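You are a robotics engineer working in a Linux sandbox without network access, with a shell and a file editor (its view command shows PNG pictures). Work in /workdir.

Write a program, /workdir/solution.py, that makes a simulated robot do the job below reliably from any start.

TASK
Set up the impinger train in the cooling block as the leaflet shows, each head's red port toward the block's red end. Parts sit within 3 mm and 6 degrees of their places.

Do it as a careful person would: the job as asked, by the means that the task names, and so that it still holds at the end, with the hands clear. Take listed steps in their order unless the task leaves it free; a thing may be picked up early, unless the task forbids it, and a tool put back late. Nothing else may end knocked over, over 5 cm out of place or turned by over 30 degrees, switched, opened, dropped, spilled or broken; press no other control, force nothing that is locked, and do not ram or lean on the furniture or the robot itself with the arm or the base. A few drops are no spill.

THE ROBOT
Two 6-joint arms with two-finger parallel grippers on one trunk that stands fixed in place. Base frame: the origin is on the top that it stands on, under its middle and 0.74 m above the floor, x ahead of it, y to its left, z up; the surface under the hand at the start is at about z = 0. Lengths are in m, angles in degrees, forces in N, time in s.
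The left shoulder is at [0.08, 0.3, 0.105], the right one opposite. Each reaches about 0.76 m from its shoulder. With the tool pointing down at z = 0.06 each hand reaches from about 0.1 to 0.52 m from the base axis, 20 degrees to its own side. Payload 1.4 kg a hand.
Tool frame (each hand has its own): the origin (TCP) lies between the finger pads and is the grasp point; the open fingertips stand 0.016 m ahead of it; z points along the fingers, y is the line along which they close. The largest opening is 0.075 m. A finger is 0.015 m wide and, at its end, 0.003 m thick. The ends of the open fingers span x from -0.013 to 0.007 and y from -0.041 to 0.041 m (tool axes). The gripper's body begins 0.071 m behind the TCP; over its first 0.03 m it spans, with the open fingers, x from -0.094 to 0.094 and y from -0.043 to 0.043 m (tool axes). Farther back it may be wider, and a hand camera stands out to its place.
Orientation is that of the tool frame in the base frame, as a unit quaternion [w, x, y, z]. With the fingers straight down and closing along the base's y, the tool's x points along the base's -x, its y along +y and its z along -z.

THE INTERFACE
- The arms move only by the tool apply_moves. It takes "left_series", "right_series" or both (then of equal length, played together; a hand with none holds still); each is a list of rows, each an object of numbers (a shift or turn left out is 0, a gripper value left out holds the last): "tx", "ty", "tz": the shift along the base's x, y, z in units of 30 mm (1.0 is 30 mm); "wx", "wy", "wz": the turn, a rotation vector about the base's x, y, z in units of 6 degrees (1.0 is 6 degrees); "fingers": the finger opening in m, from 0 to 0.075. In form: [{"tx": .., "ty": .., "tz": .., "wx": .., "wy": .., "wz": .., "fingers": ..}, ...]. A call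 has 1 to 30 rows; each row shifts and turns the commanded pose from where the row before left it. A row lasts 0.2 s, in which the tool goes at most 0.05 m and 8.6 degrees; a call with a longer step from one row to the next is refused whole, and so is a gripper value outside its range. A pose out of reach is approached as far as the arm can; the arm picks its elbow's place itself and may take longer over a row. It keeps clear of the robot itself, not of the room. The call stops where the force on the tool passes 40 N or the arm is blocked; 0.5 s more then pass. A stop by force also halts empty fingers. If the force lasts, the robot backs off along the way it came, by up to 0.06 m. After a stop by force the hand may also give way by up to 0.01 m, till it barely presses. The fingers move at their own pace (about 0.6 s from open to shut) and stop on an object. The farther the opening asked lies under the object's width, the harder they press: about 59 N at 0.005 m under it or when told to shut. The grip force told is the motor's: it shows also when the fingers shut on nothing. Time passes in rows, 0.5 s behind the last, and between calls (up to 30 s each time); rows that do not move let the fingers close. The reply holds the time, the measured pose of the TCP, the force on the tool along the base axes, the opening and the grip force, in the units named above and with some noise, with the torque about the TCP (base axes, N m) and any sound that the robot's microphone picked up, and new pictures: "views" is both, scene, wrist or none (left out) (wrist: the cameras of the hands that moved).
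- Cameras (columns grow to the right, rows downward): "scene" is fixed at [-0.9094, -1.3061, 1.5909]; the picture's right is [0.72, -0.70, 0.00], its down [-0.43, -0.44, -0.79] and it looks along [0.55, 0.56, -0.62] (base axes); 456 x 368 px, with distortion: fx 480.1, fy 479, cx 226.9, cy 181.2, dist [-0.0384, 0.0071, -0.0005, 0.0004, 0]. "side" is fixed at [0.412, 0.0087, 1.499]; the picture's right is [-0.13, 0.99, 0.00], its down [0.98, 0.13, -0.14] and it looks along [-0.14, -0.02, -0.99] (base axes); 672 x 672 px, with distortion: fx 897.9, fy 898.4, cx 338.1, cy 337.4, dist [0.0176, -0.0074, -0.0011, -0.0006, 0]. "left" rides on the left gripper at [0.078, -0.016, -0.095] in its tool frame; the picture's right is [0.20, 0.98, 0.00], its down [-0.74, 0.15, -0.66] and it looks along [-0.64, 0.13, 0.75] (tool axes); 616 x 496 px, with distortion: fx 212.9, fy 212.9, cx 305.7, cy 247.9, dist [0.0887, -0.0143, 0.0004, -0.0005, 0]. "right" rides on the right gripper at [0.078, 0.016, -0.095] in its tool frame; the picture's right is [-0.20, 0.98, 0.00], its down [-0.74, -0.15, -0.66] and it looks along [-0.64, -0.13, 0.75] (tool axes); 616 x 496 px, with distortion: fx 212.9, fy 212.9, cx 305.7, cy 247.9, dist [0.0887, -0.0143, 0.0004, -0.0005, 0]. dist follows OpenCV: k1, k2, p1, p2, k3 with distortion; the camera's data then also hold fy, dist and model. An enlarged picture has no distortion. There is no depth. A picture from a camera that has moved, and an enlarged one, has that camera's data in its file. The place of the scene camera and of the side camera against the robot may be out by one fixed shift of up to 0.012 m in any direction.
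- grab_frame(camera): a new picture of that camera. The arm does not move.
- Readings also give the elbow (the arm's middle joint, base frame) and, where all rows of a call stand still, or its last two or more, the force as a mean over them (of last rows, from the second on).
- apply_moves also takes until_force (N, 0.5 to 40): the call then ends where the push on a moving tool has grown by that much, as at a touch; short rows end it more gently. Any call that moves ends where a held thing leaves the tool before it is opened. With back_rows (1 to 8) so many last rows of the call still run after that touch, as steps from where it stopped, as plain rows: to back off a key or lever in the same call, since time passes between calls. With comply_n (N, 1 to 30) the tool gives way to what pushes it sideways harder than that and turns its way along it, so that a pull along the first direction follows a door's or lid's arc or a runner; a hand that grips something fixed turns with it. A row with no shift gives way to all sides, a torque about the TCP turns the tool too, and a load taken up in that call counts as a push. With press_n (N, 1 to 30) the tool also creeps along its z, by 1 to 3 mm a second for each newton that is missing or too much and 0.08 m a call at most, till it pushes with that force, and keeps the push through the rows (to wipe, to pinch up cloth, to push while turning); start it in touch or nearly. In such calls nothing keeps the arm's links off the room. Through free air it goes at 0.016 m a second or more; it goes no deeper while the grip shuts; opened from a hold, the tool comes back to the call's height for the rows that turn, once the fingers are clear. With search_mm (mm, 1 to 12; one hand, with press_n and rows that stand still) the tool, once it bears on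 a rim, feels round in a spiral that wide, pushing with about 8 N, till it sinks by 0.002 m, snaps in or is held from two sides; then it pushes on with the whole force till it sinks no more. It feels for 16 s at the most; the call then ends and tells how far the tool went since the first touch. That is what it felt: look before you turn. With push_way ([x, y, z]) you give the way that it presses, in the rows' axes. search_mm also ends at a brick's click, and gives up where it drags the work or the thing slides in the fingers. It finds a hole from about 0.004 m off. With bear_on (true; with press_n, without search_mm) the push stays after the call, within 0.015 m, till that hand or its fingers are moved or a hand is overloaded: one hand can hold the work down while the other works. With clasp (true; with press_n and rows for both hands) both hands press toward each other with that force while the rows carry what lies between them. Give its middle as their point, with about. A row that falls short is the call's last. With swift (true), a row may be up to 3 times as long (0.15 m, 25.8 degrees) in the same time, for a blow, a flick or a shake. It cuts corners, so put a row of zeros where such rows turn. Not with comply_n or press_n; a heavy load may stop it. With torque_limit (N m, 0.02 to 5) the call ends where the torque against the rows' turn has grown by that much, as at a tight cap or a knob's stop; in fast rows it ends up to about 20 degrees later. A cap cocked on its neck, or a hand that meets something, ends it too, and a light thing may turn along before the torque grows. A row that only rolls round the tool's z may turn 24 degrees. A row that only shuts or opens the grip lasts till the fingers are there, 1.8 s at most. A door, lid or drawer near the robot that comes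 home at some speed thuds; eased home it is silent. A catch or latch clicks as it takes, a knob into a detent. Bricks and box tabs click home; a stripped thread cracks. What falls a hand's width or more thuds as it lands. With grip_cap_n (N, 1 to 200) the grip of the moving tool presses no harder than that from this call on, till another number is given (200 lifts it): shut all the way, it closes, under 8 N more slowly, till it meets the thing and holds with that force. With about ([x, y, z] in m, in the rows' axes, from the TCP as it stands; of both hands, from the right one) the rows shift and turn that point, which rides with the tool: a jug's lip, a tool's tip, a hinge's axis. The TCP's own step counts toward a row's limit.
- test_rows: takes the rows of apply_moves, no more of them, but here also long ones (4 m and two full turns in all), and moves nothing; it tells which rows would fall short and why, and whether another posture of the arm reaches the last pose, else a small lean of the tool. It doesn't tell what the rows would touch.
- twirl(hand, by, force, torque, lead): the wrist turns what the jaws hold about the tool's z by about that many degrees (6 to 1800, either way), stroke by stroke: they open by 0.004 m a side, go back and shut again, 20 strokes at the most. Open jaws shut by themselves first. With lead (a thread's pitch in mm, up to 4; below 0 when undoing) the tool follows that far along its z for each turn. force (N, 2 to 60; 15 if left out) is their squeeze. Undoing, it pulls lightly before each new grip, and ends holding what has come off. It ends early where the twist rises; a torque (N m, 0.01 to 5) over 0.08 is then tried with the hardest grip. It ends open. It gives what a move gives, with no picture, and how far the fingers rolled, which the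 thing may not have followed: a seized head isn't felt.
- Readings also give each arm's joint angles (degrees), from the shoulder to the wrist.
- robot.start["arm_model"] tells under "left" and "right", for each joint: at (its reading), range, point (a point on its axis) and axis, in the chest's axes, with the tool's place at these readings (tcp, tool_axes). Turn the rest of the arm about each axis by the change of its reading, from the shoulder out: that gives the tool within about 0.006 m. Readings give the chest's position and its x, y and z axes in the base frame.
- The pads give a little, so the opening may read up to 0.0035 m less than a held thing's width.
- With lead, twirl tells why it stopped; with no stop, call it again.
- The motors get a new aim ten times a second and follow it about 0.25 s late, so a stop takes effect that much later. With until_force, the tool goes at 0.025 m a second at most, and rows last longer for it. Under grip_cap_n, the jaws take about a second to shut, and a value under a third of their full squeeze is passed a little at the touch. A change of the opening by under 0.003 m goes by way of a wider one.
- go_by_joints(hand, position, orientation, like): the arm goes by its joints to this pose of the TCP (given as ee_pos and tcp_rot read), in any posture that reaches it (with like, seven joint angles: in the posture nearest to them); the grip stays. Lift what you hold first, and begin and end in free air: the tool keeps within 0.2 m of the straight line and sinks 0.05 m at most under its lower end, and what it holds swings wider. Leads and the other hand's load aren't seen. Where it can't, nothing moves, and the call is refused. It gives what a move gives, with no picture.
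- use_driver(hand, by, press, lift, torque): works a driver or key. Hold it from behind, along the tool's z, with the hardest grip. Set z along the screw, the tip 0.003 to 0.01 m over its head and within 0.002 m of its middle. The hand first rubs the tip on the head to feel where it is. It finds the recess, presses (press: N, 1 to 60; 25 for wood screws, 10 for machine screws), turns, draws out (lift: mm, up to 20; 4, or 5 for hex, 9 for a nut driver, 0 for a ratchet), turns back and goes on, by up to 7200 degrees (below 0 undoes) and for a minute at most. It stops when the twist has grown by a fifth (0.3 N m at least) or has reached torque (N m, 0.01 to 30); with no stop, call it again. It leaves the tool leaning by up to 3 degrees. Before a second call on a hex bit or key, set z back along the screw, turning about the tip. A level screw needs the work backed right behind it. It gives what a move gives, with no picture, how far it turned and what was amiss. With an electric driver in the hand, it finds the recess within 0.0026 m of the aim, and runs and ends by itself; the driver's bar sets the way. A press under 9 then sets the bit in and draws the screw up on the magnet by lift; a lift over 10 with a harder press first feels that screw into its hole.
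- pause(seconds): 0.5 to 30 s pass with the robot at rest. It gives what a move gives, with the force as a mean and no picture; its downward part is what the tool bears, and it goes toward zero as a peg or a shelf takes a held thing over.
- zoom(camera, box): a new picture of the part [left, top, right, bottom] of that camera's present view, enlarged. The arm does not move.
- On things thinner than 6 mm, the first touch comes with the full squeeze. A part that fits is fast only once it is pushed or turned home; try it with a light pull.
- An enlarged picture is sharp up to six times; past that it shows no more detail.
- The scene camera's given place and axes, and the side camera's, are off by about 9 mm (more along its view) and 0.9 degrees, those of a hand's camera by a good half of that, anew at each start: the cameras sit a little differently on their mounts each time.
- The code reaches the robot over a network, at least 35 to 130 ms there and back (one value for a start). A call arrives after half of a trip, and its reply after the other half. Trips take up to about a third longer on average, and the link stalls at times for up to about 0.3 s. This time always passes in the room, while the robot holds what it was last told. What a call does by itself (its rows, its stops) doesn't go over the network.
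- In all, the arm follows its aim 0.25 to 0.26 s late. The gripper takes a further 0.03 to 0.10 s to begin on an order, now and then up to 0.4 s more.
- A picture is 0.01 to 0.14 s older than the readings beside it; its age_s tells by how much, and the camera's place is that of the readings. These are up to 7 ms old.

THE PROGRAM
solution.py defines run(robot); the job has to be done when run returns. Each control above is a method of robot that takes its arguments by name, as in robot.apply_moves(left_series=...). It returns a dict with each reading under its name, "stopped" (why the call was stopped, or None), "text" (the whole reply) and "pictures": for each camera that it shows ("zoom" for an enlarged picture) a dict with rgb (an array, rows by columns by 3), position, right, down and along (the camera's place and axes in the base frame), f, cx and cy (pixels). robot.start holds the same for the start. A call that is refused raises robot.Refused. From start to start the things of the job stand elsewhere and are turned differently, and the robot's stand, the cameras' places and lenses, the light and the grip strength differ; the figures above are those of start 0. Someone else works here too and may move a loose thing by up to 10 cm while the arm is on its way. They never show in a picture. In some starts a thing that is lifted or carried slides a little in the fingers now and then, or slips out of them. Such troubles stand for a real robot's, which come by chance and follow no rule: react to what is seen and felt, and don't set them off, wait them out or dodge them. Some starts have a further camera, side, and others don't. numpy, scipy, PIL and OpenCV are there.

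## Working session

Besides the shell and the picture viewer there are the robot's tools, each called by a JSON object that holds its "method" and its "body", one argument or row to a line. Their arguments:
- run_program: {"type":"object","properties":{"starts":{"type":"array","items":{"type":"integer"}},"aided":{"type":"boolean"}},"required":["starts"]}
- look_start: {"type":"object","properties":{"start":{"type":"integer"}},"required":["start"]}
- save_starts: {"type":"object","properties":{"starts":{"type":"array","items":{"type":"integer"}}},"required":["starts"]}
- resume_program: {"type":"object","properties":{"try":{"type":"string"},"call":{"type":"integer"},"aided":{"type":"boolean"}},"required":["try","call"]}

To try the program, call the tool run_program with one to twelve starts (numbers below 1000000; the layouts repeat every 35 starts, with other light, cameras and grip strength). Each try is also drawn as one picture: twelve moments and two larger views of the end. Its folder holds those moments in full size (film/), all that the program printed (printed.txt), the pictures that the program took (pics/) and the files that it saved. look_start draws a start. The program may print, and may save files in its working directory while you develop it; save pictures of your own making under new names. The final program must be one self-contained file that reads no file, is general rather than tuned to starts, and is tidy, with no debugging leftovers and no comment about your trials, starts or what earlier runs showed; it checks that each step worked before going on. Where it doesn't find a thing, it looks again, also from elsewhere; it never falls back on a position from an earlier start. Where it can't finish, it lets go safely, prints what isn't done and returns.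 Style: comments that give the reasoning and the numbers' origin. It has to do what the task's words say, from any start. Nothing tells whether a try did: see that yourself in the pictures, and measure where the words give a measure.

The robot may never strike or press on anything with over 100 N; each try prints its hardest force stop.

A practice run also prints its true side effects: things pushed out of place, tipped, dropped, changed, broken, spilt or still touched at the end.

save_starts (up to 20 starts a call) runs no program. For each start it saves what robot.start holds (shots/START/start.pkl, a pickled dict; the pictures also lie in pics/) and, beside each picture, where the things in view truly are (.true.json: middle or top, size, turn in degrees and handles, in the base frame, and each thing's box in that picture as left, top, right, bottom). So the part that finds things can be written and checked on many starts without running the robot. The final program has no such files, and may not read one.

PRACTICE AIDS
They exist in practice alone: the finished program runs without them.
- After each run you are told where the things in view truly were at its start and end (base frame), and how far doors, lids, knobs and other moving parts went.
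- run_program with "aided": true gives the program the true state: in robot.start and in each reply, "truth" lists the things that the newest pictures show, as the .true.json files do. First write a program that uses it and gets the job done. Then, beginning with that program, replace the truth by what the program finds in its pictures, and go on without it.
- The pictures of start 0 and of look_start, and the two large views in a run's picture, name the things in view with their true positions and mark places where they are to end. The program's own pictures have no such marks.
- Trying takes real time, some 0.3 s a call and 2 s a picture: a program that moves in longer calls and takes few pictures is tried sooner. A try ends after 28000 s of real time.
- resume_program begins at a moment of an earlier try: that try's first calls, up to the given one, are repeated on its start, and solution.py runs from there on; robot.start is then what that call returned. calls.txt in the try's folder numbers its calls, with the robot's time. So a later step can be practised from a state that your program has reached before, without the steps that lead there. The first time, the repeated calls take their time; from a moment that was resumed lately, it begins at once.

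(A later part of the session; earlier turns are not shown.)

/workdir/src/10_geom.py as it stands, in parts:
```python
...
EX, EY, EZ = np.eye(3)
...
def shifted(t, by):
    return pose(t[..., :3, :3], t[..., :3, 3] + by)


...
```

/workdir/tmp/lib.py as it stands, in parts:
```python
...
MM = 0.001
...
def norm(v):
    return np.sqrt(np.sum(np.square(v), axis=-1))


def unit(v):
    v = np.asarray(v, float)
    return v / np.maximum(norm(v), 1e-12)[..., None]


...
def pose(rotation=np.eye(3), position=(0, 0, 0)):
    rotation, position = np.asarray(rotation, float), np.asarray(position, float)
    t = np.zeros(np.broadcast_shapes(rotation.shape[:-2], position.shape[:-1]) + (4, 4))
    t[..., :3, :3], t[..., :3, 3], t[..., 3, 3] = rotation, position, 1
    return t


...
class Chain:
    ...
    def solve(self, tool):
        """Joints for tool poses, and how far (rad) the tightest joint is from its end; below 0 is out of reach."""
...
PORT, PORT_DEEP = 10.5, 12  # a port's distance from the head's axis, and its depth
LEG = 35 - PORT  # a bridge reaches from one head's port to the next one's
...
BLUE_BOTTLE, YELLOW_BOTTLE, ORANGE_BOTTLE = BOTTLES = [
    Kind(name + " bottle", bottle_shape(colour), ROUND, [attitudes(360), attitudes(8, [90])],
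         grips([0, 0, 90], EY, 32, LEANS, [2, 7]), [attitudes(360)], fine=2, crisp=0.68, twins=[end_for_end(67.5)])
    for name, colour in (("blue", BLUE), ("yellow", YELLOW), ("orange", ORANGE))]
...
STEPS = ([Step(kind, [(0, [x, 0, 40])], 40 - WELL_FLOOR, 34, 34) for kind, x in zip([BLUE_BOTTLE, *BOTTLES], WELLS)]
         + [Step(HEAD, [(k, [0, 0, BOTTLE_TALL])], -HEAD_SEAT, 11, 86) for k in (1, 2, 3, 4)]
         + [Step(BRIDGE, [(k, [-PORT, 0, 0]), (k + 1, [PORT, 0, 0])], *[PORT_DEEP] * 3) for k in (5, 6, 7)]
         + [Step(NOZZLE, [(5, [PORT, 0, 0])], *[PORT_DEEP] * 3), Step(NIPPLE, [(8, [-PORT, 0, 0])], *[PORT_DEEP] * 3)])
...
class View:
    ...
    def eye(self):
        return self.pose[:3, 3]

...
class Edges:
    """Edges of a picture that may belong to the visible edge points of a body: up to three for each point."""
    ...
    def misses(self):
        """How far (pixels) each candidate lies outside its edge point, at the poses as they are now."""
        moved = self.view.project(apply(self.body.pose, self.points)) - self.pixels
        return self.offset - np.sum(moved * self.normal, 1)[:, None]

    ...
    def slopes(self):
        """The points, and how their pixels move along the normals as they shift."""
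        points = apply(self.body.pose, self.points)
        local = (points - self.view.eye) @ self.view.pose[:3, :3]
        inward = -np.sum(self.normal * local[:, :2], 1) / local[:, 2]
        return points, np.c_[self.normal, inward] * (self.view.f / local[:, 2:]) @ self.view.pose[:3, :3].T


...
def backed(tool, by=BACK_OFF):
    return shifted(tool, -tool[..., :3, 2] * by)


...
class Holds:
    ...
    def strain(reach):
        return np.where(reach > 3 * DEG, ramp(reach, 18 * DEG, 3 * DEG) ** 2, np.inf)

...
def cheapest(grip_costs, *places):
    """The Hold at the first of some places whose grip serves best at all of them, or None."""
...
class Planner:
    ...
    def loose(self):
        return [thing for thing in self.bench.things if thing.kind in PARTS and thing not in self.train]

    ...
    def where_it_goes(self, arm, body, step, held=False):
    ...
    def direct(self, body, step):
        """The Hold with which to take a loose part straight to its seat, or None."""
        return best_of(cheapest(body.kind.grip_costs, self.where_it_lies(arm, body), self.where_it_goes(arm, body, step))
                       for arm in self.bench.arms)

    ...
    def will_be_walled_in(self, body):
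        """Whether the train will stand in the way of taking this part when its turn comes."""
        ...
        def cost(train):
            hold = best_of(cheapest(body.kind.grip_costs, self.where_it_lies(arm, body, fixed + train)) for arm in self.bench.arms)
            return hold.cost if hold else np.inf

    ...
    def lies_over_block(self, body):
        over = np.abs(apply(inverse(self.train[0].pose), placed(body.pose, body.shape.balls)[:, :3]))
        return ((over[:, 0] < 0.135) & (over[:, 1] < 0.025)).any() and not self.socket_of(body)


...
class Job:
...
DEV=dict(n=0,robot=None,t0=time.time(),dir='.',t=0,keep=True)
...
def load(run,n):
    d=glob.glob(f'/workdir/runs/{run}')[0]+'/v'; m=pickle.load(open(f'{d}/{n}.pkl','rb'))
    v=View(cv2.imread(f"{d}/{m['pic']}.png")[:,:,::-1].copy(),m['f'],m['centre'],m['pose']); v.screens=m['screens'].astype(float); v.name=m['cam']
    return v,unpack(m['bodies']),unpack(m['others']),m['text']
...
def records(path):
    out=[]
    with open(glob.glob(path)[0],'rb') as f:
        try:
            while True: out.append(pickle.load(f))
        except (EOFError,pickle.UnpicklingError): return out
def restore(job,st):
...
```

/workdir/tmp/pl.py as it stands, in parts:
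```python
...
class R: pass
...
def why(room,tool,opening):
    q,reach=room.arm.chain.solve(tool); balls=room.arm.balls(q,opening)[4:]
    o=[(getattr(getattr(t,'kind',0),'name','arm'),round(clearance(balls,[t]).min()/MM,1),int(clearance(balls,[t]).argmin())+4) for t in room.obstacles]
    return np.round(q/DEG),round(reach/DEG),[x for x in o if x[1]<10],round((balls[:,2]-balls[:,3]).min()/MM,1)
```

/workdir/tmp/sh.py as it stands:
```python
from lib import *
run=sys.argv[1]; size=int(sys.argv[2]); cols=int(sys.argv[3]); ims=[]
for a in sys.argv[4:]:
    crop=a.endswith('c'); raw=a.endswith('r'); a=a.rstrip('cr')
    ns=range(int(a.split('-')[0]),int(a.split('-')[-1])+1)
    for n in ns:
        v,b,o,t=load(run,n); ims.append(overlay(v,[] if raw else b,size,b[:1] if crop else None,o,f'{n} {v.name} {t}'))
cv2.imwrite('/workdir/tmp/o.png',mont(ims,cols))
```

```bash
cd /workdir && grep -v "settle" runs/013_start4/note.txt | cut -c1-230 | sed 's/  */ /g' | awk 'NR<32 || NR>62' | head -130
```

```text
 0 116 1 c101 INSERT 1 blue bottle cost 0.00 facing -135 [ 24.91 0.87 122.97 52.21 -33.99 97.13]
 168 121 2 c103 refit 2 0.68 [-1.07 1.93 0.93 1.35 0.02 -4.17] #1
 168 126 2 c106 refit 2 0.67 [-18.44 -3.4 -16.28 -0.76 -11.89 3.27] False
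 168 126 3 c106 measure [0.62 1.18] off [-6.62 22.81 53.28] tilt 12.6 arm [ 2.3 -2.68 0.86 0.41 -0.07 0.22] sd 0.16 ['left#2', 'right#3', 'side#4']
 175 138 3 c112 refit 0 0.86 [ 2.1 2. 4.49 0.98 1.23 -2.44] False
 175 138 3 c112 measure [1.05 1.25] off [-0.73 -4.3 38.75] tilt 1.4 arm [ 1.52 -1.86 2.58 -0.28 -0.62 0.04] sd 0.09 ['left#5', 'right#6', 'side#7']
 175 138 3 c112 aim 4.36 1.39
 176 143 3 c116 refit 0 0.89 [ 1.1 1.29 0.22 -0.18 0.05 0.01] False
 176 143 3 c116 measure [1.02 1.26] off [-0.74 -1.9 37.35] tilt 0.6 arm [ 1.62 -1.74 2.44 -0.44 -0.67 0.04] sd 0.09 ['left#8', 'right#9', 'side#10']
 176 143 3 c116 aim 2.04 0.63
 178 148 3 c120 refit 0 0.88 [-0.39 -0.5 0.05 1.22 0. -1.14] False
 178 148 3 c120 measure [1.01 1.27] off [-0. -0.67 36.51] tilt 0.4 arm [ 1.27 -1.91 2.54 -0.43 -0.69 0.06] sd 0.09 ['left#11', 'right#12', 'side#13']
 178 148 3 c120 aim 0.67 0.38
 185 156 3 c123 in [ 0.58 -0.28 1.56 -0.14 0.2 -0.05] [-0.5, 0.4, 0.1]
 191 163 3 c124 home [ 0.25 -1.18 0.12 0.22 -0.19 -0.11] [-0.7, 0.0, 2.1] 
 194 169 4 c129 refit 0 0.86 [-0.91 -0.21 -0.31 -0.76 0. 0.26] False
 194 169 4 c129 measure [0.89 1.25] off [ 0.31 0.02 -0.04] tilt 0.1 arm [ 2.42 -1.5 2.02 -0.6 -0.78 0.11] sd 0.12 ['left#14', 'right#15', 'side#16']
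 194 169 4 c129 sits 0.32 0.08
 194 171 5 c129 TAKE blue bottle [456.74 435.99 51.02] left cost 0.13 w 32 [19.31 27.25 78.17 60.02 2.66 4.26] [ 0. 0. 60.]
 201 180 6 c132 again 0.93 [-0.64 0.49 -1.52 0.17 0.03 6.69] ['#17', '#18']
 209 186 6 c139 width 30.60 [-0.71 0.08 -0.33 -0. -0.21 0.21]
 211 190 6 c141 refit 0.40 0.81 [ 0.02 0.91 -0.5 -1.04 -0.45 -1.9 ] #19
 211 191 6 c141 DOWN blue bottle [143.8 559.28 0. ] cost 0.04 [ 74.09 -1.89 113.04 58.53 -10.61 -42.94]
 215 197 6 c143 refit 0.40 0.85 [ 1.42 -0.48 3.33 0.45 0.14 -0.11] #20
 224 208 7 c150 inspect left 0.86 ['#21']
 224 208 7 c150 TAKE blue bottle [143.18 558.06 54.13] left cost 0.04 w 32 [ 72.95 -4.38 115.03 56.06 -7.41 -34.93] [ 0. 0. 60.]
 227 213 7 c153 again 0.90 [ 1.46 0.37 1.55 0.26 -0.13 0.41] ['#22', '#23']
 233 218 7 c158 width 30.90 [ 0.58 -0.12 -1.95 -0.17 -0.05 -0.05]
 235 222 8 c160 refit 0.40 0.78 [-0.6 0.79 0.48 0.72 0.14 5.6 ] #24
 235 223 8 c160 DOWN blue bottle [266.88 490.13 0. ] cost 0.04 [ 44.7 -2.47 114.05 54.08 -4.61 -13.95]
 238 227 8 c162 refit 0.40 0.81 [ 0.38 -0.83 -0.16 0.76 -0.23 2.26] #25
 350 381 15 c236 measure [0.87 1.21] off [ 2.44 1.39 51.36] tilt 0.4 arm [0.91 0.43 1.55 0.41 0.03 0.29] sd 0.10 ['left#48', 'side#49', 'scene#50']
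 359 395 15 c242 refit 0.40 0.74 [ 0.13 0.21 0.81 -0.41 0.2 -1.5 ] False
 359 396 15 c242 measure [0.77 1.2 ] off [-0.6 2.17 38.78] tilt 0.6 arm [ 0.63 0.5 1.92 0.54 -0.06 0.31] sd 0.08 ['left#51', 'right#52', 'side#53']
 359 396 15 c242 aim 2.25 0.64
 361 402 16 c247 refit 0.40 0.76 [-0.91 0.27 0.44 -1.78 -0.01 -6.95] False
 361 402 16 c247 measure [0.78 1.21] off [ 0.54 -2.31 37.81] tilt 0.5 arm [-0.02 -0.48 1.96 0.57 -0.05 0.1 ] sd 0.08 ['left#54', 'right#55', 'side#56']
 361 402 16 c247 aim 2.38 0.50
 364 409 17 c252 refit 0.40 0.75 [ 0.72 0.17 0.27 -1.06 0.34 -4.51] False
 364 409 17 c252 measure [0.78 1.22] off [-1.16 0.52 36.95] tilt 0.2 arm [-0.08 -0.99 2.05 0.56 -0.08 0.07] sd 0.08 ['left#57', 'right#58', 'side#59']
 364 409 17 c252 aim 1.27 0.22
 371 418 17 c254 in [ 0.69 0.14 -0.06 0.08 0.16 -0.19] [1.6, -1.0, 0.5]
 377 425 17 c255 home [-0.05 0.17 0.19 -0.17 -0.11 -0.33] [2.1, -0.6, 3.6] 
 380 432 18 c260 refit 2 0.69 [ 0.33 0.13 0.25 -0.01 0.29 0.13] False
 380 432 18 c260 measure [0.72 1.21] off [ 0.06 0.25 -0.02] tilt 0.1 arm [ 0.25 -0.68 1.27 0.47 -0.05 0.03] sd 0.14 ['left#60', 'right#61', 'scene#62']
 380 432 18 c260 sits 0.26 0.10
 380 436 22 c260 TAKE orange bottle [309.76 154. 52.07] right cost 0.89 w 32 [58.59 27.79 86.46 21.69 6.29 6.31] [ 0. 0. 60.]
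 394 447 22 c263 again 0.87 [-0.47 7.95 1.29 2.04 -0.97 -4.95] ['#63']
 401 453 22 c270 width 31.30 [ 0.37 1.69 1.06 0.41 -0.11 0.03]
 403 458 22 c272 refit 0.40 0.79 [-2.32 0.58 1.16 -6.51 -0.83 -6.32] #64
 403 458 22 c272 INSERT 4 orange bottle cost 0.40 facing -150 [ 57.65 35.24 70.66 46.18 -36.29 -48.03]
 407 465 22 c274 refit 0.40 0.87 [ 0.29 0.19 -0.52 -1.23 0.24 -1.39] #65
 407 466 23 c275 refit 0 0.85 [-0. 0.08 -0.49 0.83 -0.29 0.83] #66
 407 466 23 c275 measure [0.92 1.36] off [-2.65 5.46 54.79] tilt 0.6 arm [-0.71 2.14 -0.64 0.47 0.15 0.18] sd 0.19 ['right#67']
 416 482 23 c282 refit 0.40 0.74 [ 0.06 -0.52 0.12 4.34 1.51 4.32] False
 416 482 23 c282 measure [0.81 1.29] off [-0.68 -0.77 38.09] tilt 1.8 arm [-0.11 1.72 -0.75 0.5 0.04 0.11] sd 0.12 ['right#68', 'left#69']
 416 482 23 c282 aim 1.03 1.78
 424 492 23 c285 in [ 0.21 -0.35 2.56 0.2 -0.23 0.3 ] [0.0, 1.6, 0.0]
 430 500 23 c286 home [-0.23 0.05 -0.15 0.24 -0.32 0.19] [-0.5, 0.0, 2.0] 
 433 506 24 c290 refit 2 0.66 [ 0.65 0.05 -2.46 -6.09 0.26 -5.98] False
 433 506 24 c290 measure [0.61 1.28] off [-0.46 0.28 0.32] tilt 0.6 arm [ 1.84 0.4 -1.35 0.39 0.01 -0.06] sd 0.22 ['right#70', 'left#71']
 433 506 24 c290 sits 0.62 0.65
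 433 506 24 c290 TAKE head [173.67 106.92 20.35] left cost 4.91 w 42 [-62.72 25.63 100.74 68.37 0.56 -3.67] [ 0. 0. 60.]
 449 522 26 c294 neighbour fittings rack 0.98 [-3.33 -2.74 -1.26 -0.03 -0.16 -0.17] #72
 449 523 26 c295 neighbour head 0.84 [-4.03 -0.04 2.65 -0.39 0.66 -0.31] #73
 449 526 27 c297 again 0.94 [-1.71 2.91 -0.19 -0.09 0.04 -0.17] ['#74', '#75']
 456 532 27 c303 width 41.50 [-1.07 -0.16 0.05 -0.26 -0.28 -0.37]
 459 537 27 c305 refit 0 0.91 [ 0.09 -0.98 0.53 0.39 0.17 0.58] #76
 459 537 27 c305 INSERT 5 head cost 3.63 facing 150 [ 22.53 -29.95 156.15 -13.64 -49.33 -17.39]
 464 548 28 c307 refit 2 0.69 [ 0.12 -0.01 0.4 -0.04 0.04 -0.04] #77
 464 552 29 c310 refit 0.40 0.81 [-0.16 0.37 -0.96 -0.01 -0.32 -0.07] False
 464 552 29 c310 measure [0.81 0.99] off [ -1.19 -2.63 101.54] tilt 150.2 arm [-0.23 -1.9 0.3 -0.35 0.07 -0.07] sd 0.31 ['left#78', 'side#79', 'scene#80']
 479 576 30 c318 refit 0.40 0.81 [-0.27 -0.43 1.1 -0.26 0.51 -0.31] False
 479 576 30 c318 measure [0.8 0.9] off [ 1.02 1.26 15.14] tilt 150.2 arm [-0.29 -0.66 -0.46 -0.64 -0.16 -0.02] sd 0.21 ['left#81', 'right#82']
 479 576 30 c318 aim 1.62 0.11
 487 587 30 c321 in [ 0.33 -0.94 -1.03 0.05 0.25 -0.25] [-0.8, 0.3, 0.3]
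 489 591 30 c322 home [ 0.43 0.53 -0.05 0.08 -0.63 -0.01] [0.2, -0.2, 0.0] 
 492 598 32 c327 refit 2 0.62 [ 0.02 -0.54 0.24 0.57 0.6 -0.32] False
 492 599 32 c327 measure [0.95 0.86] off [ 0.25 -0.42 -0.29] tilt 149.5 arm [ 0.65 -2.21 -0.26 -0.8 -0.18 -0.39] sd 0.09 ['left#83', 'right#84', 'side#85']
 492 599 32 c327 sits 0.57 149.46
 492 599 32 c327 TAKE head [377.87 294.51 78.23] left cost 3.77 w 42 [ 10.31 -17.32 126.04 34.31 -26.43 -31.4 ] [ 0. 0. 100.]
 498 606 34 c330 again 0.51 [ 60.43 113.58 -77.61 13.79 131.57 121.4 ] ['#86', '#87']
 502 611 36 c332 inspect left 0.66 ['#88']
 507 617 37 c334 inspect right 1.01 ['#89', '#90']
 507 617 37 c334 TROUBLE the head was not where it had been
 507 617 37 c334 TAKE head [378.24 294.16 81.96] left cost 4.65 w 36 [-17.34 -2.35 111.92 57.58 43.61 71.65] [ 0. 0. 100.]
 522 629 38 c338 neighbour blue bottle 0.64 [-2.17 0.13 0.93 0.34 0.21 -2.49] #91
 522 631 40 c339 again 0.64 [-1.33 1.54 -4. 0.06 0.16 0.33] ['#92']
 531 639 40 c346 width 34.70 [ 1.09 0.14 -1.35 -0.25 -0.18 0.06]
 535 645 40 c348 refit 2 0.59 [ 0.18 -1.91 0.06 -1.31 -0.75 0.61] #93
 535 645 40 c348 INSERT 5 head cost 2.57 facing 30 [ 16.1 -0.91 111.16 58.24 -42.94 -71.01]
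 541 654 41 c350 refit 0 0.84 [-0.02 1.05 0.28 -0.07 0.28 -0.42] #94
 541 656 41 c352 refit 0 0.87 [-0.07 -0.02 0.18 0.07 0.07 0.09] False
 541 656 41 c352 measure [0.9 0.91] off [ 3.03 -1.2 103.59] tilt 30.3 arm [ 0.49 -1.06 2.37 -0.04 0.07 -0.01] sd 0.27 ['left#95', 'scene#96']
 556 678 41 c362 refit 0 0.84 [ 0.29 -0.38 0.28 -0.03 0.55 0.07] False
 556 678 42 c362 measure [0.87 0.88] off [ 0.24 0.75 15.16] tilt 30.1 arm [ 0.71 0.29 2.03 -0.14 0.02 0.25] sd 0.13 ['left#97', 'right#98', 'scene#99']
 556 678 42 c362 aim 1.06 0.50
 564 687 42 c365 in [-0.44 -0.32 -0.8 -0.16 0.4 -0.13] [0.0, -0.6, 0.0]
 566 690 42 c366 home [ 0.69 -0.42 0.07 -0.13 -0.4 0.12] [0.9, 0.2, 2.2] 
 569 697 43 c371 refit 2 0.63 [ 0.41 -0.29 -0.48 0.43 0.08 -0.16] False
 569 698 44 c371 measure [0.97 0.97] off [ 0.19 -0.47 -0.79] tilt 29.8 arm [ 1.1 -1.62 0.77 -0.45 -0.2 -0.2 ] sd 0.08 ['left#100', 'right#101', 'side#102']
 569 698 44 c371 sits 0.94 29.76
 569 698 44 c371 TAKE head [378. 293.81 77.86] left cost 0.47 w 42 [ -5.28 -7.07 112.64 49.51 16.95 31.72] [ 0. 0. 100.]
 576 706 45 c374 again 0.51 [ 85.33 53.92 -78.49 -71.37 58.33 83.91] ['#103', '#104']
 587 718 48 c378 inspect left 0.62 ['#105']
 601 731 50 c382 inspect right 0.69 ['#106', '#107']
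 606 737 52 c384 inspect left 0.68 ['#108', '#109']
 606 737 52 c384 TROUBLE the head was not where it had been
 606 742 54 c386 examine head side [241.06 146.46 20. ] 0.08 #110
 606 745 54 c387 examine head side [241.83 92.69 20. ] 0.07 #111
 606 747 55 c388 examine head side [98.92 96.37 20. ] 0.10 #112
 606 749 55 c389 examine head side [240.28 200.7 20. ] 0.08 #113
 606 752 57 c390 examine head side [242.59 39.37 20. ] 0.60 #114
 617 757 57 c392 inspect right 0.00 None
 617 761 58 c394 examine head side [429.48 -76.87 20. ] 0.00 None
 617 762 58 c395 examine head side [481.7 -90.36 20. ] 0.00 None
 617 764 59 c396 examine head side [236.18 -46.89 20. ] 0.18 #115
 617 766 59 c397 examine head side [89.11 -2.01 20. ] 0.00 None
 617 768 59 c398 examine head side [ 50.71 -41. 20. ] 0.00 None
 617 770 60 c399 examine head side [244.23 27.44 20. ] 0.15 #116
 617 772 60 c400 examine head side [184.61 -94.76 20. ] 0.20 #117
 617 774 61 c401 examine head side [ 382.62 -101.7 20. ] 0.11 #118
 617 775 61 c402 examine head side [130.44 38.57 20. ] 0.12 #119
 617 777 61 c403 examine head side [191.65 29.48 20. ] 0.18 #120
 617 782 63 c406 examine head scene [609.41 45.45 20. ] 0.19 #121
 617 784 64 c408 examine head scene [401.28 -52.07 20. ] 0.40 #122
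 617 786 64 c409 examine head scene [604.74 42.14 20. ] 0.20 #123
 617 787 65 c410 examine head scene [ 298.71 -112.43 20. ] 0.13 #124
 617 788 65 c411 examine head scene [ 355.49 -110.75 20. ] 0.11 #125
 617 789 65 c412 examine head scene [336.03 -54.69 20. ] 0.46 #126
```

```bash
cd /workdir/tmp && python3 sh.py 013_start4 660 3 12 14 81 82 83 84 103 105 106
```

```text
(no output)
```

View /workdir/tmp/o.png

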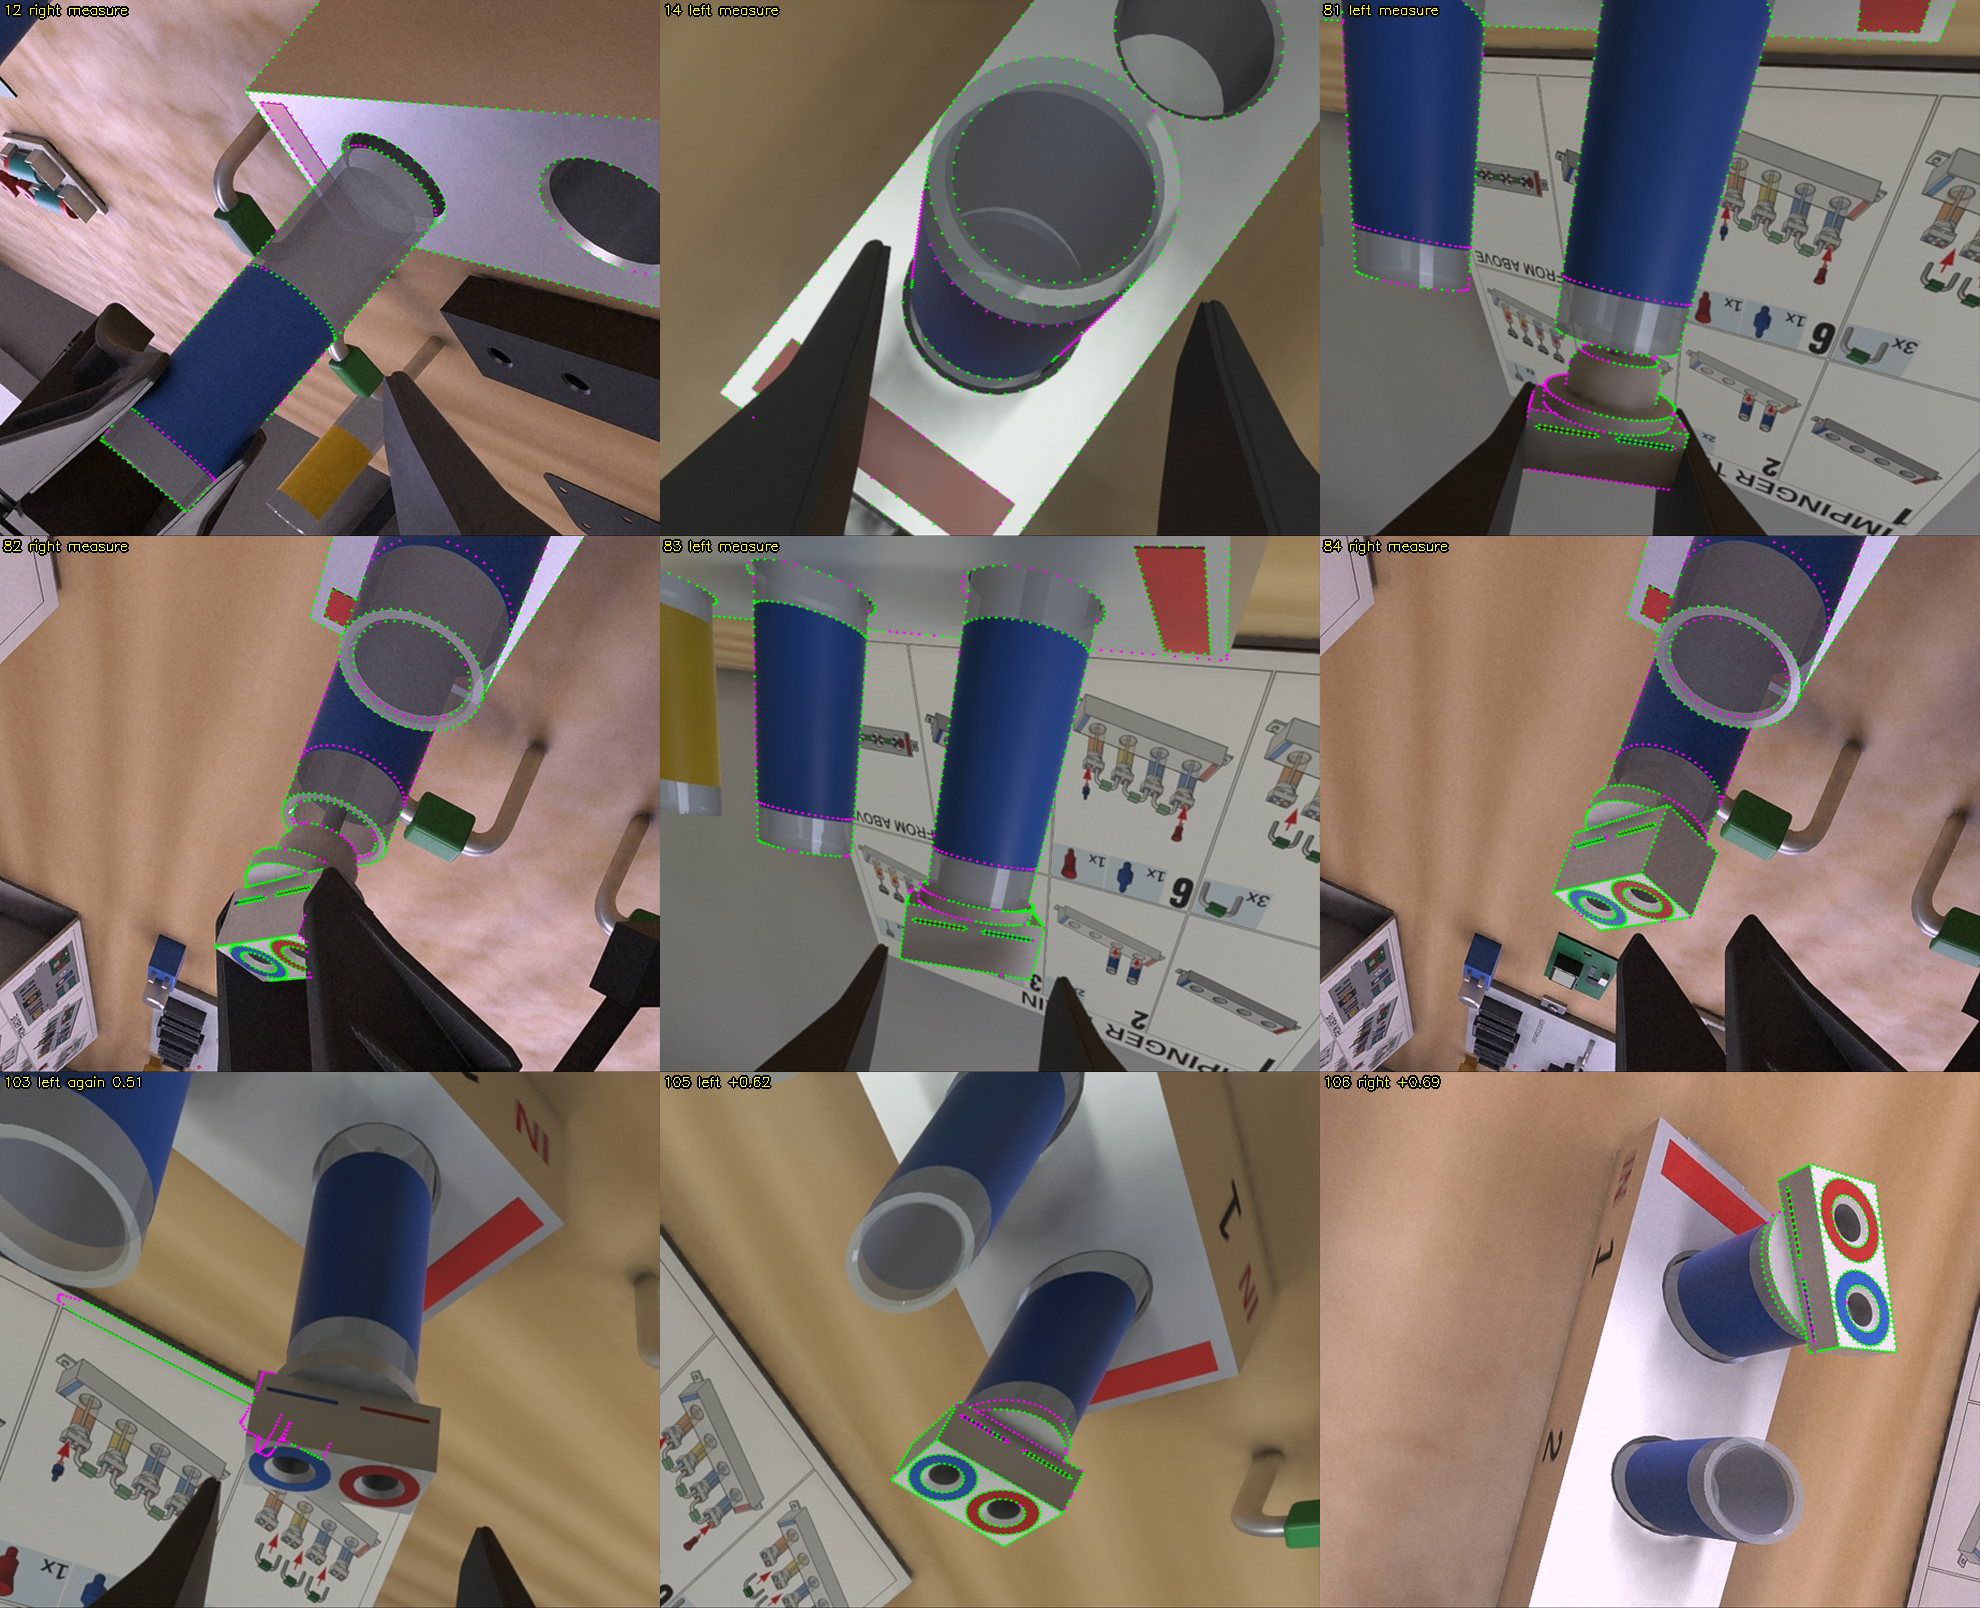

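```bash
cd /workdir/tmp && cat > resid.py <<'EOF'
from lib import *
import re
acc=collections.defaultdict(list)
for run in sys.argv[2:]:
  for d in glob.glob(f'/workdir/runs/{run}'):
    for line in open(d+'/note.txt'):
        if 'measure [' not in line: continue
        ns=re.findall(r'(left|right)#(\d+)',line)
        if len(ns)<2: continue
        for _,n in ns:
            v,b,o,t=load(d.split('/')[-1],n)
            for body in b:
                if sys.argv[1] not in body.kind.name: continue
                e=Edges(body,v,b+o,2*MM)
                if e.count<6: continue
                m=e.misses(); w=e.strength*(np.abs(m)<1.8*MM*e.scale); k=w.argmax(1); i=np.arange(len(k)); pts,sl=e.slopes(); sl=sl@body.pose[:3,:3]
                for p,s,mm,ww in zip(e.points,sl,m[i,k],w[i,k]):
                    if ww>.35: acc[body.kind.name.split()[-1]].append(np.r_[p/MM,s/e.scale,mm/e.scale/MM])
for k,A in acc.items():
    A=np.array(A); p=A[:,:3].copy(); s=A[:,3:6].copy(); m=A[:,6]
    if k=='head': top=(p[:,2]==0)&(np.abs(p[:,1])<10)&(np.abs(p[:,0])<20.5); p[top,0]-=np.sign(p[top,0])*PORT
    if k=='bridge': leg=np.abs(p[:,0])>12.5; p[leg,0]-=np.sign(p[leg,0])*LEG
    if k=='block': ring=(np.abs(p[:,0])<125)&(np.abs(p[:,1])<20); p[ring,0]=(p[ring,0])%70-35
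    r=norm(p[:,:2]); sr=np.sum(unit(p[:,:2])*s[:,:2],1)
    groups=collections.defaultdict(list)
    for i in range(len(p)): groups[(round(r[i],1),round(p[i,2],1) if abs(s[i,2])>.03 else -999)].append(i)
    for g,i in sorted(groups.items(),key=lambda x:x[0][1]):
        if len(i)>len(p)/60:
            M=np.c_[sr[i],s[i,2]]; x=np.zeros(2)
            for _ in range(8): w=1/(1+((m[i]-M@x)/.3)**2); x=np.linalg.solve(M.T*w@M+np.eye(2),M.T*w@m[i])
            print(k,'r,z',g,len(i),'dr,dz',x)
    np.save(f'res_{k}.npy',A)
EOF
python3 resid.py '' 013_start4 | sed 's/np.float64//g'
```

```text
bottle r,z ((16.0), -999) 1252 dr,dz [ 0.01 -0.01]
bottle r,z ((16.2), -999) 321 dr,dz [-0.02  0.  ]
bottle r,z ((16.1), -999) 634 dr,dz [-0.08 -0.  ]
bottle r,z ((16.0), (0.0)) 286 dr,dz [-0.34  0.19]
bottle r,z ((16.2), (42.0)) 558 dr,dz [-0.05 -0.11]
bottle r,z ((16.2), (93.0)) 740 dr,dz [-0.24  0.85]
bottle r,z ((12.9), (104.8)) 1248 dr,dz [ 0.   -0.57]
bottle r,z ((16.0), (105.0)) 1675 dr,dz [-0.02  0.05]
block r,z ((153.0), -999) 150 dr,dz [-0.11 -0.  ]
block r,z ((17.7), (40.0)) 1396 dr,dz [ 0.12 -0.04]
head r,z ((23.5), -999) 160 dr,dz [ 0.03 -0.  ]
head r,z ((10.5), (-32.0)) 54 dr,dz [-0.05 -0.06]
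head r,z ((18.0), (-21.0)) 208 dr,dz [-0.02 -0.05]
head r,z ((18.0), (-17.0)) 148 dr,dz [-0.03 -0.01]
head r,z ((9.5), (0.0)) 350 dr,dz [-0.01  0.04]
head r,z ((5.8), (0.0)) 157 dr,dz [-0.09  0.06]
head r,z ((5.9), (0.0)) 70 dr,dz [-0.07  0.07]
```

```bash
cd /workdir/tmp && sed -n 40,75p ../runs/013_start4/note.txt | grep "TAKE\|DOWN\|INSERT\|TROU"; grep "TAKE\|DOWN\|INSERT\|TROU" ../runs/013_start4/note.txt | cut -c1-150; cat pl.py t21.py
```

```text
 235  223   8 c160 DOWN blue bottle [266.88 490.13   0.  ] cost 0.04 [ 44.7   -2.47 114.05  54.08  -4.61 -13.95]
 247  240   8 c168 TAKE blue bottle [264.5  492.28  51.85] left cost 0.04 w 32 [ 43.62  -2.58 113.86  55.53  -6.25 -31.35] [ 0.  0. 60.]
 260  255   9 c180 INSERT 2 blue bottle cost 0.00 facing -150 [-13.08   6.97 102.55  58.    -7.7  -30.86]
 298  312  12 c200 TAKE yellow bottle [114.8  503.09  54.67] left cost 0.04 w 32 [ 76.92 -17.36 125.97  56.43  -0.62  -3.37] [ 0.  0. 60.]
   0  116   1 c101 INSERT 1 blue bottle cost 0.00 facing -135 [ 24.91   0.87 122.97  52.21 -33.99  97.13]
 194  171   5 c129 TAKE blue bottle [456.74 435.99  51.02] left cost 0.13 w 32 [19.31 27.25 78.17 60.02  2.66  4.26] [ 0.  0. 60.]
 211  191   6 c141 DOWN blue bottle [143.8  559.28   0.  ] cost 0.04 [ 74.09  -1.89 113.04  58.53 -10.61 -42.94]
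 224  208   7 c150 TAKE blue bottle [143.18 558.06  54.13] left cost 0.04 w 32 [ 72.95  -4.38 115.03  56.06  -7.41 -34.93] [ 0.  0. 60.]
 235  223   8 c160 DOWN blue bottle [266.88 490.13   0.  ] cost 0.04 [ 44.7   -2.47 114.05  54.08  -4.61 -13.95]
 247  240   8 c168 TAKE blue bottle [264.5  492.28  51.85] left cost 0.04 w 32 [ 43.62  -2.58 113.86  55.53  -6.25 -31.35] [ 0.  0. 60.]
 260  255   9 c180 INSERT 2 blue bottle cost 0.00 facing -150 [-13.08   6.97 102.55  58.    -7.7  -30.86]
 298  312  12 c200 TAKE yellow bottle [114.8  503.09  54.67] left cost 0.04 w 32 [ 76.92 -17.36 125.97  56.43  -0.62  -3.37] [ 0.  0. 60.]
 315  332  13 c211 DOWN yellow bottle [322.66 511.8    0.  ] cost 0.04 [39.75 10.39 99.97 57.64  9.14 34.2 ]
 327  347  13 c219 TAKE yellow bottle [323.17 512.2   52.71] left cost 0.04 w 32 [ 39.15   9.27 101.16  55.36  -4.67 -24.46] [ 0.  0. 60.]
 339  362  14 c230 INSERT 3 yellow bottle cost 0.00 facing -150 [-24.63  11.98  96.11  58.65  -4.89 -19.43]
 380  436  22 c260 TAKE orange bottle [309.76 154.    52.07] right cost 0.89 w 32 [58.59 27.79 86.46 21.69  6.29  6.31] [ 0.  0. 60.]
 403  458  22 c272 INSERT 4 orange bottle cost 0.40 facing -150 [ 57.65  35.24  70.66  46.18 -36.29 -48.03]
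 433  506  24 c290 TAKE head [173.67 106.92  20.35] left cost 4.91 w 42 [-62.72  25.63 100.74  68.37   0.56  -3.67] [ 0.  0. 60.]
 459  537  27 c305 INSERT 5 head cost 3.63 facing 150 [ 22.53 -29.95 156.15 -13.64 -49.33 -17.39]
 492  599  32 c327 TAKE head [377.87 294.51  78.23] left cost 3.77 w 42 [ 10.31 -17.32 126.04  34.31 -26.43 -31.4 ] [  0.   0. 100.]
 507  617  37 c334 TROUBLE the head was not where it had been
 507  617  37 c334 TAKE head [378.24 294.16  81.96] left cost 4.65 w 36 [-17.34  -2.35 111.92  57.58  43.61  71.65] [  0.   0. 100.]
 535  645  40 c348 INSERT 5 head cost 2.57 facing 30 [ 16.1   -0.91 111.16  58.24 -42.94 -71.01]
 569  698  44 c371 TAKE head [378.   293.81  77.86] left cost 0.47 w 42 [ -5.28  -7.07 112.64  49.51  16.95  31.72] [  0.   0. 100.]
 606  737  52 c384 TROUBLE the head was not where it had been
from lib import *
class R: pass
def planner(run):
    s=int(run.split('start')[1]); r=R(); r.start=pickle.load(open(f'../shots/{s%35}/start.pkl','rb'))
    b=Bench(r); b.things=unpack(pickle.load(open(f'../runs/{run}/things.pkl','rb'))[0]); b.block=next(t for t in b.things if t.kind is BLOCK)
    b.search=lambda:0; b.survey(); return Planner(b)
def full(H):
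    ik=np.isfinite(H.cost).sum()
    for _ in range(9):
        H2=H.cost.copy(); done=H.way>=0; H.cost[done]=np.inf; H.check(np.arange(H.cost.shape[1])); H.cost[done]=H2[done]
    return ik
def gname(kind,g):
    G=kind.grips[g]; return '%d:%d'%(round(kind.widths[g]/MM),round(angle_between(G[:3,2],-EZ)/DEG))
def report(H,kind,tag):
    ik=full(H); c=H.cost.min(0); d={}
    for g in np.flatnonzero(np.isfinite(c)): d[gname(kind,g)]=min(d.get(gname(kind,g),99),c[g])
    print(tag,H.room.arm.side,'ik',ik,'ok',np.isfinite(H.cost).sum(),' '.join('%s=%.1f'%kv for kv in sorted(d.items())))
def why(room,tool,opening):
    q,reach=room.arm.chain.solve(tool); balls=room.arm.balls(q,opening)[4:]
    o=[(getattr(getattr(t,'kind',0),'name','arm'),round(clearance(balls,[t]).min()/MM,1),int(clearance(balls,[t]).argmin())+4) for t in room.obstacles]
    return np.round(q/DEG),round(reach/DEG),[x for x in o if x[1]<10],round((balls[:,2]-balls[:,3]).min()/MM,1)
from lib import *
class R: pass
for run in sys.argv[1:]:
    s=int(run.split('start')[1]); r=R(); r.start=pickle.load(open(f'../shots/{s}/start.pkl','rb'))
    b=Bench(r); b.things=unpack(pickle.load(open(f'../runs/{run}/things.pkl','rb'))[0]); b.block=next(t for t in b.things if t.kind is BLOCK)
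    b.search=lambda:0; b.survey(); P=Planner(b)
    t0=time.time(); print(run,'early',[(x.kind.name,x.middle) for x in P.loose() if P.lies_over_block(x) or P.will_be_walled_in(x)],'%.1fs'%(time.time()-t0))
    for step in STEPS:
        t0=time.time(); parts=[x for x in P.loose() if x.kind is step.kind]
        for plan in (P.direct,P.by_way_of_bench):
            H={x:h for x in parts if (h:=plan(x,step))}
            if H: break
        x=min(H,key=lambda x:H[x].cost) if H else parts[0]; h=H.get(x)
        print('  ',step.kind.name,x.middle,plan.__name__,h and ('%.2f'%h.cost,h.arm.side,round(h.width/MM),np.round(h.arm.chain.solve(h.tool)[0]/DEG)),'%.1fs'%(time.time()-t0))
        x.pose=step.seat(P.train); P.train.append(x)
```

```bash
cd /workdir/tmp && cat >> pl.py <<'EOF'
def job_at(run,call=None):
    s=int(run.split('start')[1]); r=R(); r.start=pickle.load(open(f'../shots/{s if s<40 else s%35}/start.pkl','rb'))
    job=Job(r); S=records(f'/workdir/runs/{run}/states.pkl'); st=[x for x in S if call is None or x['call']<=call][-1] if call!=0 else S[0]; restore(job,st); DEV['dir']='/workdir/tmp'; return job
EOF
cat > t22.py <<'EOF'
from pl import *
job=job_at('013_start4',129); P=job.planner; b=job.bench; step=STEPS[1]
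x=[t for t in P.loose() if t.kind is BLUE_BOTTLE][0]
print(P.lies_over_block(x),P.will_be_walled_in(x)); h=P.direct(x,step); print(h and h.cost)
job=job_at('013_start4',141); P=job.planner; b=job.bench; a=b.arms[0]
H=P.where_it_goes(a,a.load,step,held=True); print(H.cost.T); print(cheapest(np.zeros(1),H)); print(H.cost.T); print(a.grip)
for t in H.tools[np.isfinite(H.base+H.strain(a.chain.solve(H.tools)[1]))][::2]: print(why(H.room,t,.038),why(H.room,shifted(t,EZ*.048),.038)[:2],why(H.room,backed(t),.038)[:2])
EOF
python3 t22.py
```

```text
False False
0.1277415344012292
[[ inf  inf  inf  inf  inf  inf  inf  inf 0.21 0.03 0.   0.   0.   0.   0.   0.   0.   0.   0.   0.   0.   0.   0.09  inf]]
None
[[ inf  inf  inf  inf  inf  inf  inf  inf 0.21 0.03 0.39 0.   0.02 0.   0.   0.   0.   0.   0.   0.   0.   0.   0.09  inf]]
[[-0.84 -0.5   0.23 -0.  ]
 [-0.49  0.87  0.12  0.  ]
 [-0.25 -0.01 -0.97  0.09]
 [ 0.    0.    0.    1.  ]]
(array([ -13.,   12.,   96.,   77.,  -14., -107.]), 11, [], np.float64(80.0)) (array([ -13.,   12.,   85.,   88.,  -14., -107.]), 0) (array([ -11.,   13.,   86.,   86.,  -14., -109.]), 2)
(array([-13.,  10.,  99.,  68., -14., -76.]), 20, [], np.float64(80.0)) (array([-13.,  10.,  88.,  79., -14., -76.]), 9) (array([-11.,  10.,  90.,  78., -15., -78.]), 10)
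(array([-13.,   8., 101.,  61., -11., -46.]), 27, [], np.float64(80.0)) (array([-13.,   8.,  90.,  72., -11., -46.]), 16) (array([-11.,   6.,  94.,  70., -11., -47.]), 18)
(array([-13.,   7., 103.,  56.,  -5., -16.]), 32, [], np.float64(80.0)) (array([-13.,   6.,  92.,  67.,  -5., -16.]), 21) (array([-12.,   4.,  97.,  65.,  -5., -17.]), 23)
(array([-13.,   6., 104.,  56.,   3.,  13.]), 32, [], np.float64(80.0)) (array([-13.,   6.,  93.,  67.,   3.,  13.]), 21) (array([-13.,   4.,  97.,  64.,   3.,  13.]), 24)
(array([-13.,   7., 103.,  59.,  10.,  42.]), 29, [], np.float64(80.0)) (array([-13.,   7.,  92.,  70.,  10.,  42.]), 18) (array([-14.,   5.,  96.,  68.,  10.,  44.]), 20)
(array([-13.,   8., 100.,  66.,  14.,  73.]), 22, [], np.float64(80.0)) (array([-13.,   9.,  89.,  77.,  14.,  73.]), 11) (array([-15.,   8.,  92.,  75.,  14.,  75.]), 13)
(array([-13.,  11.,  98.,  74.,  14., 104.]), 14, [], np.float64(80.0)) (array([-13.,  11.,  87.,  85.,  14., 104.]), 3) (array([-15.,  11.,  88.,  84.,  14., 106.]), 4)
```

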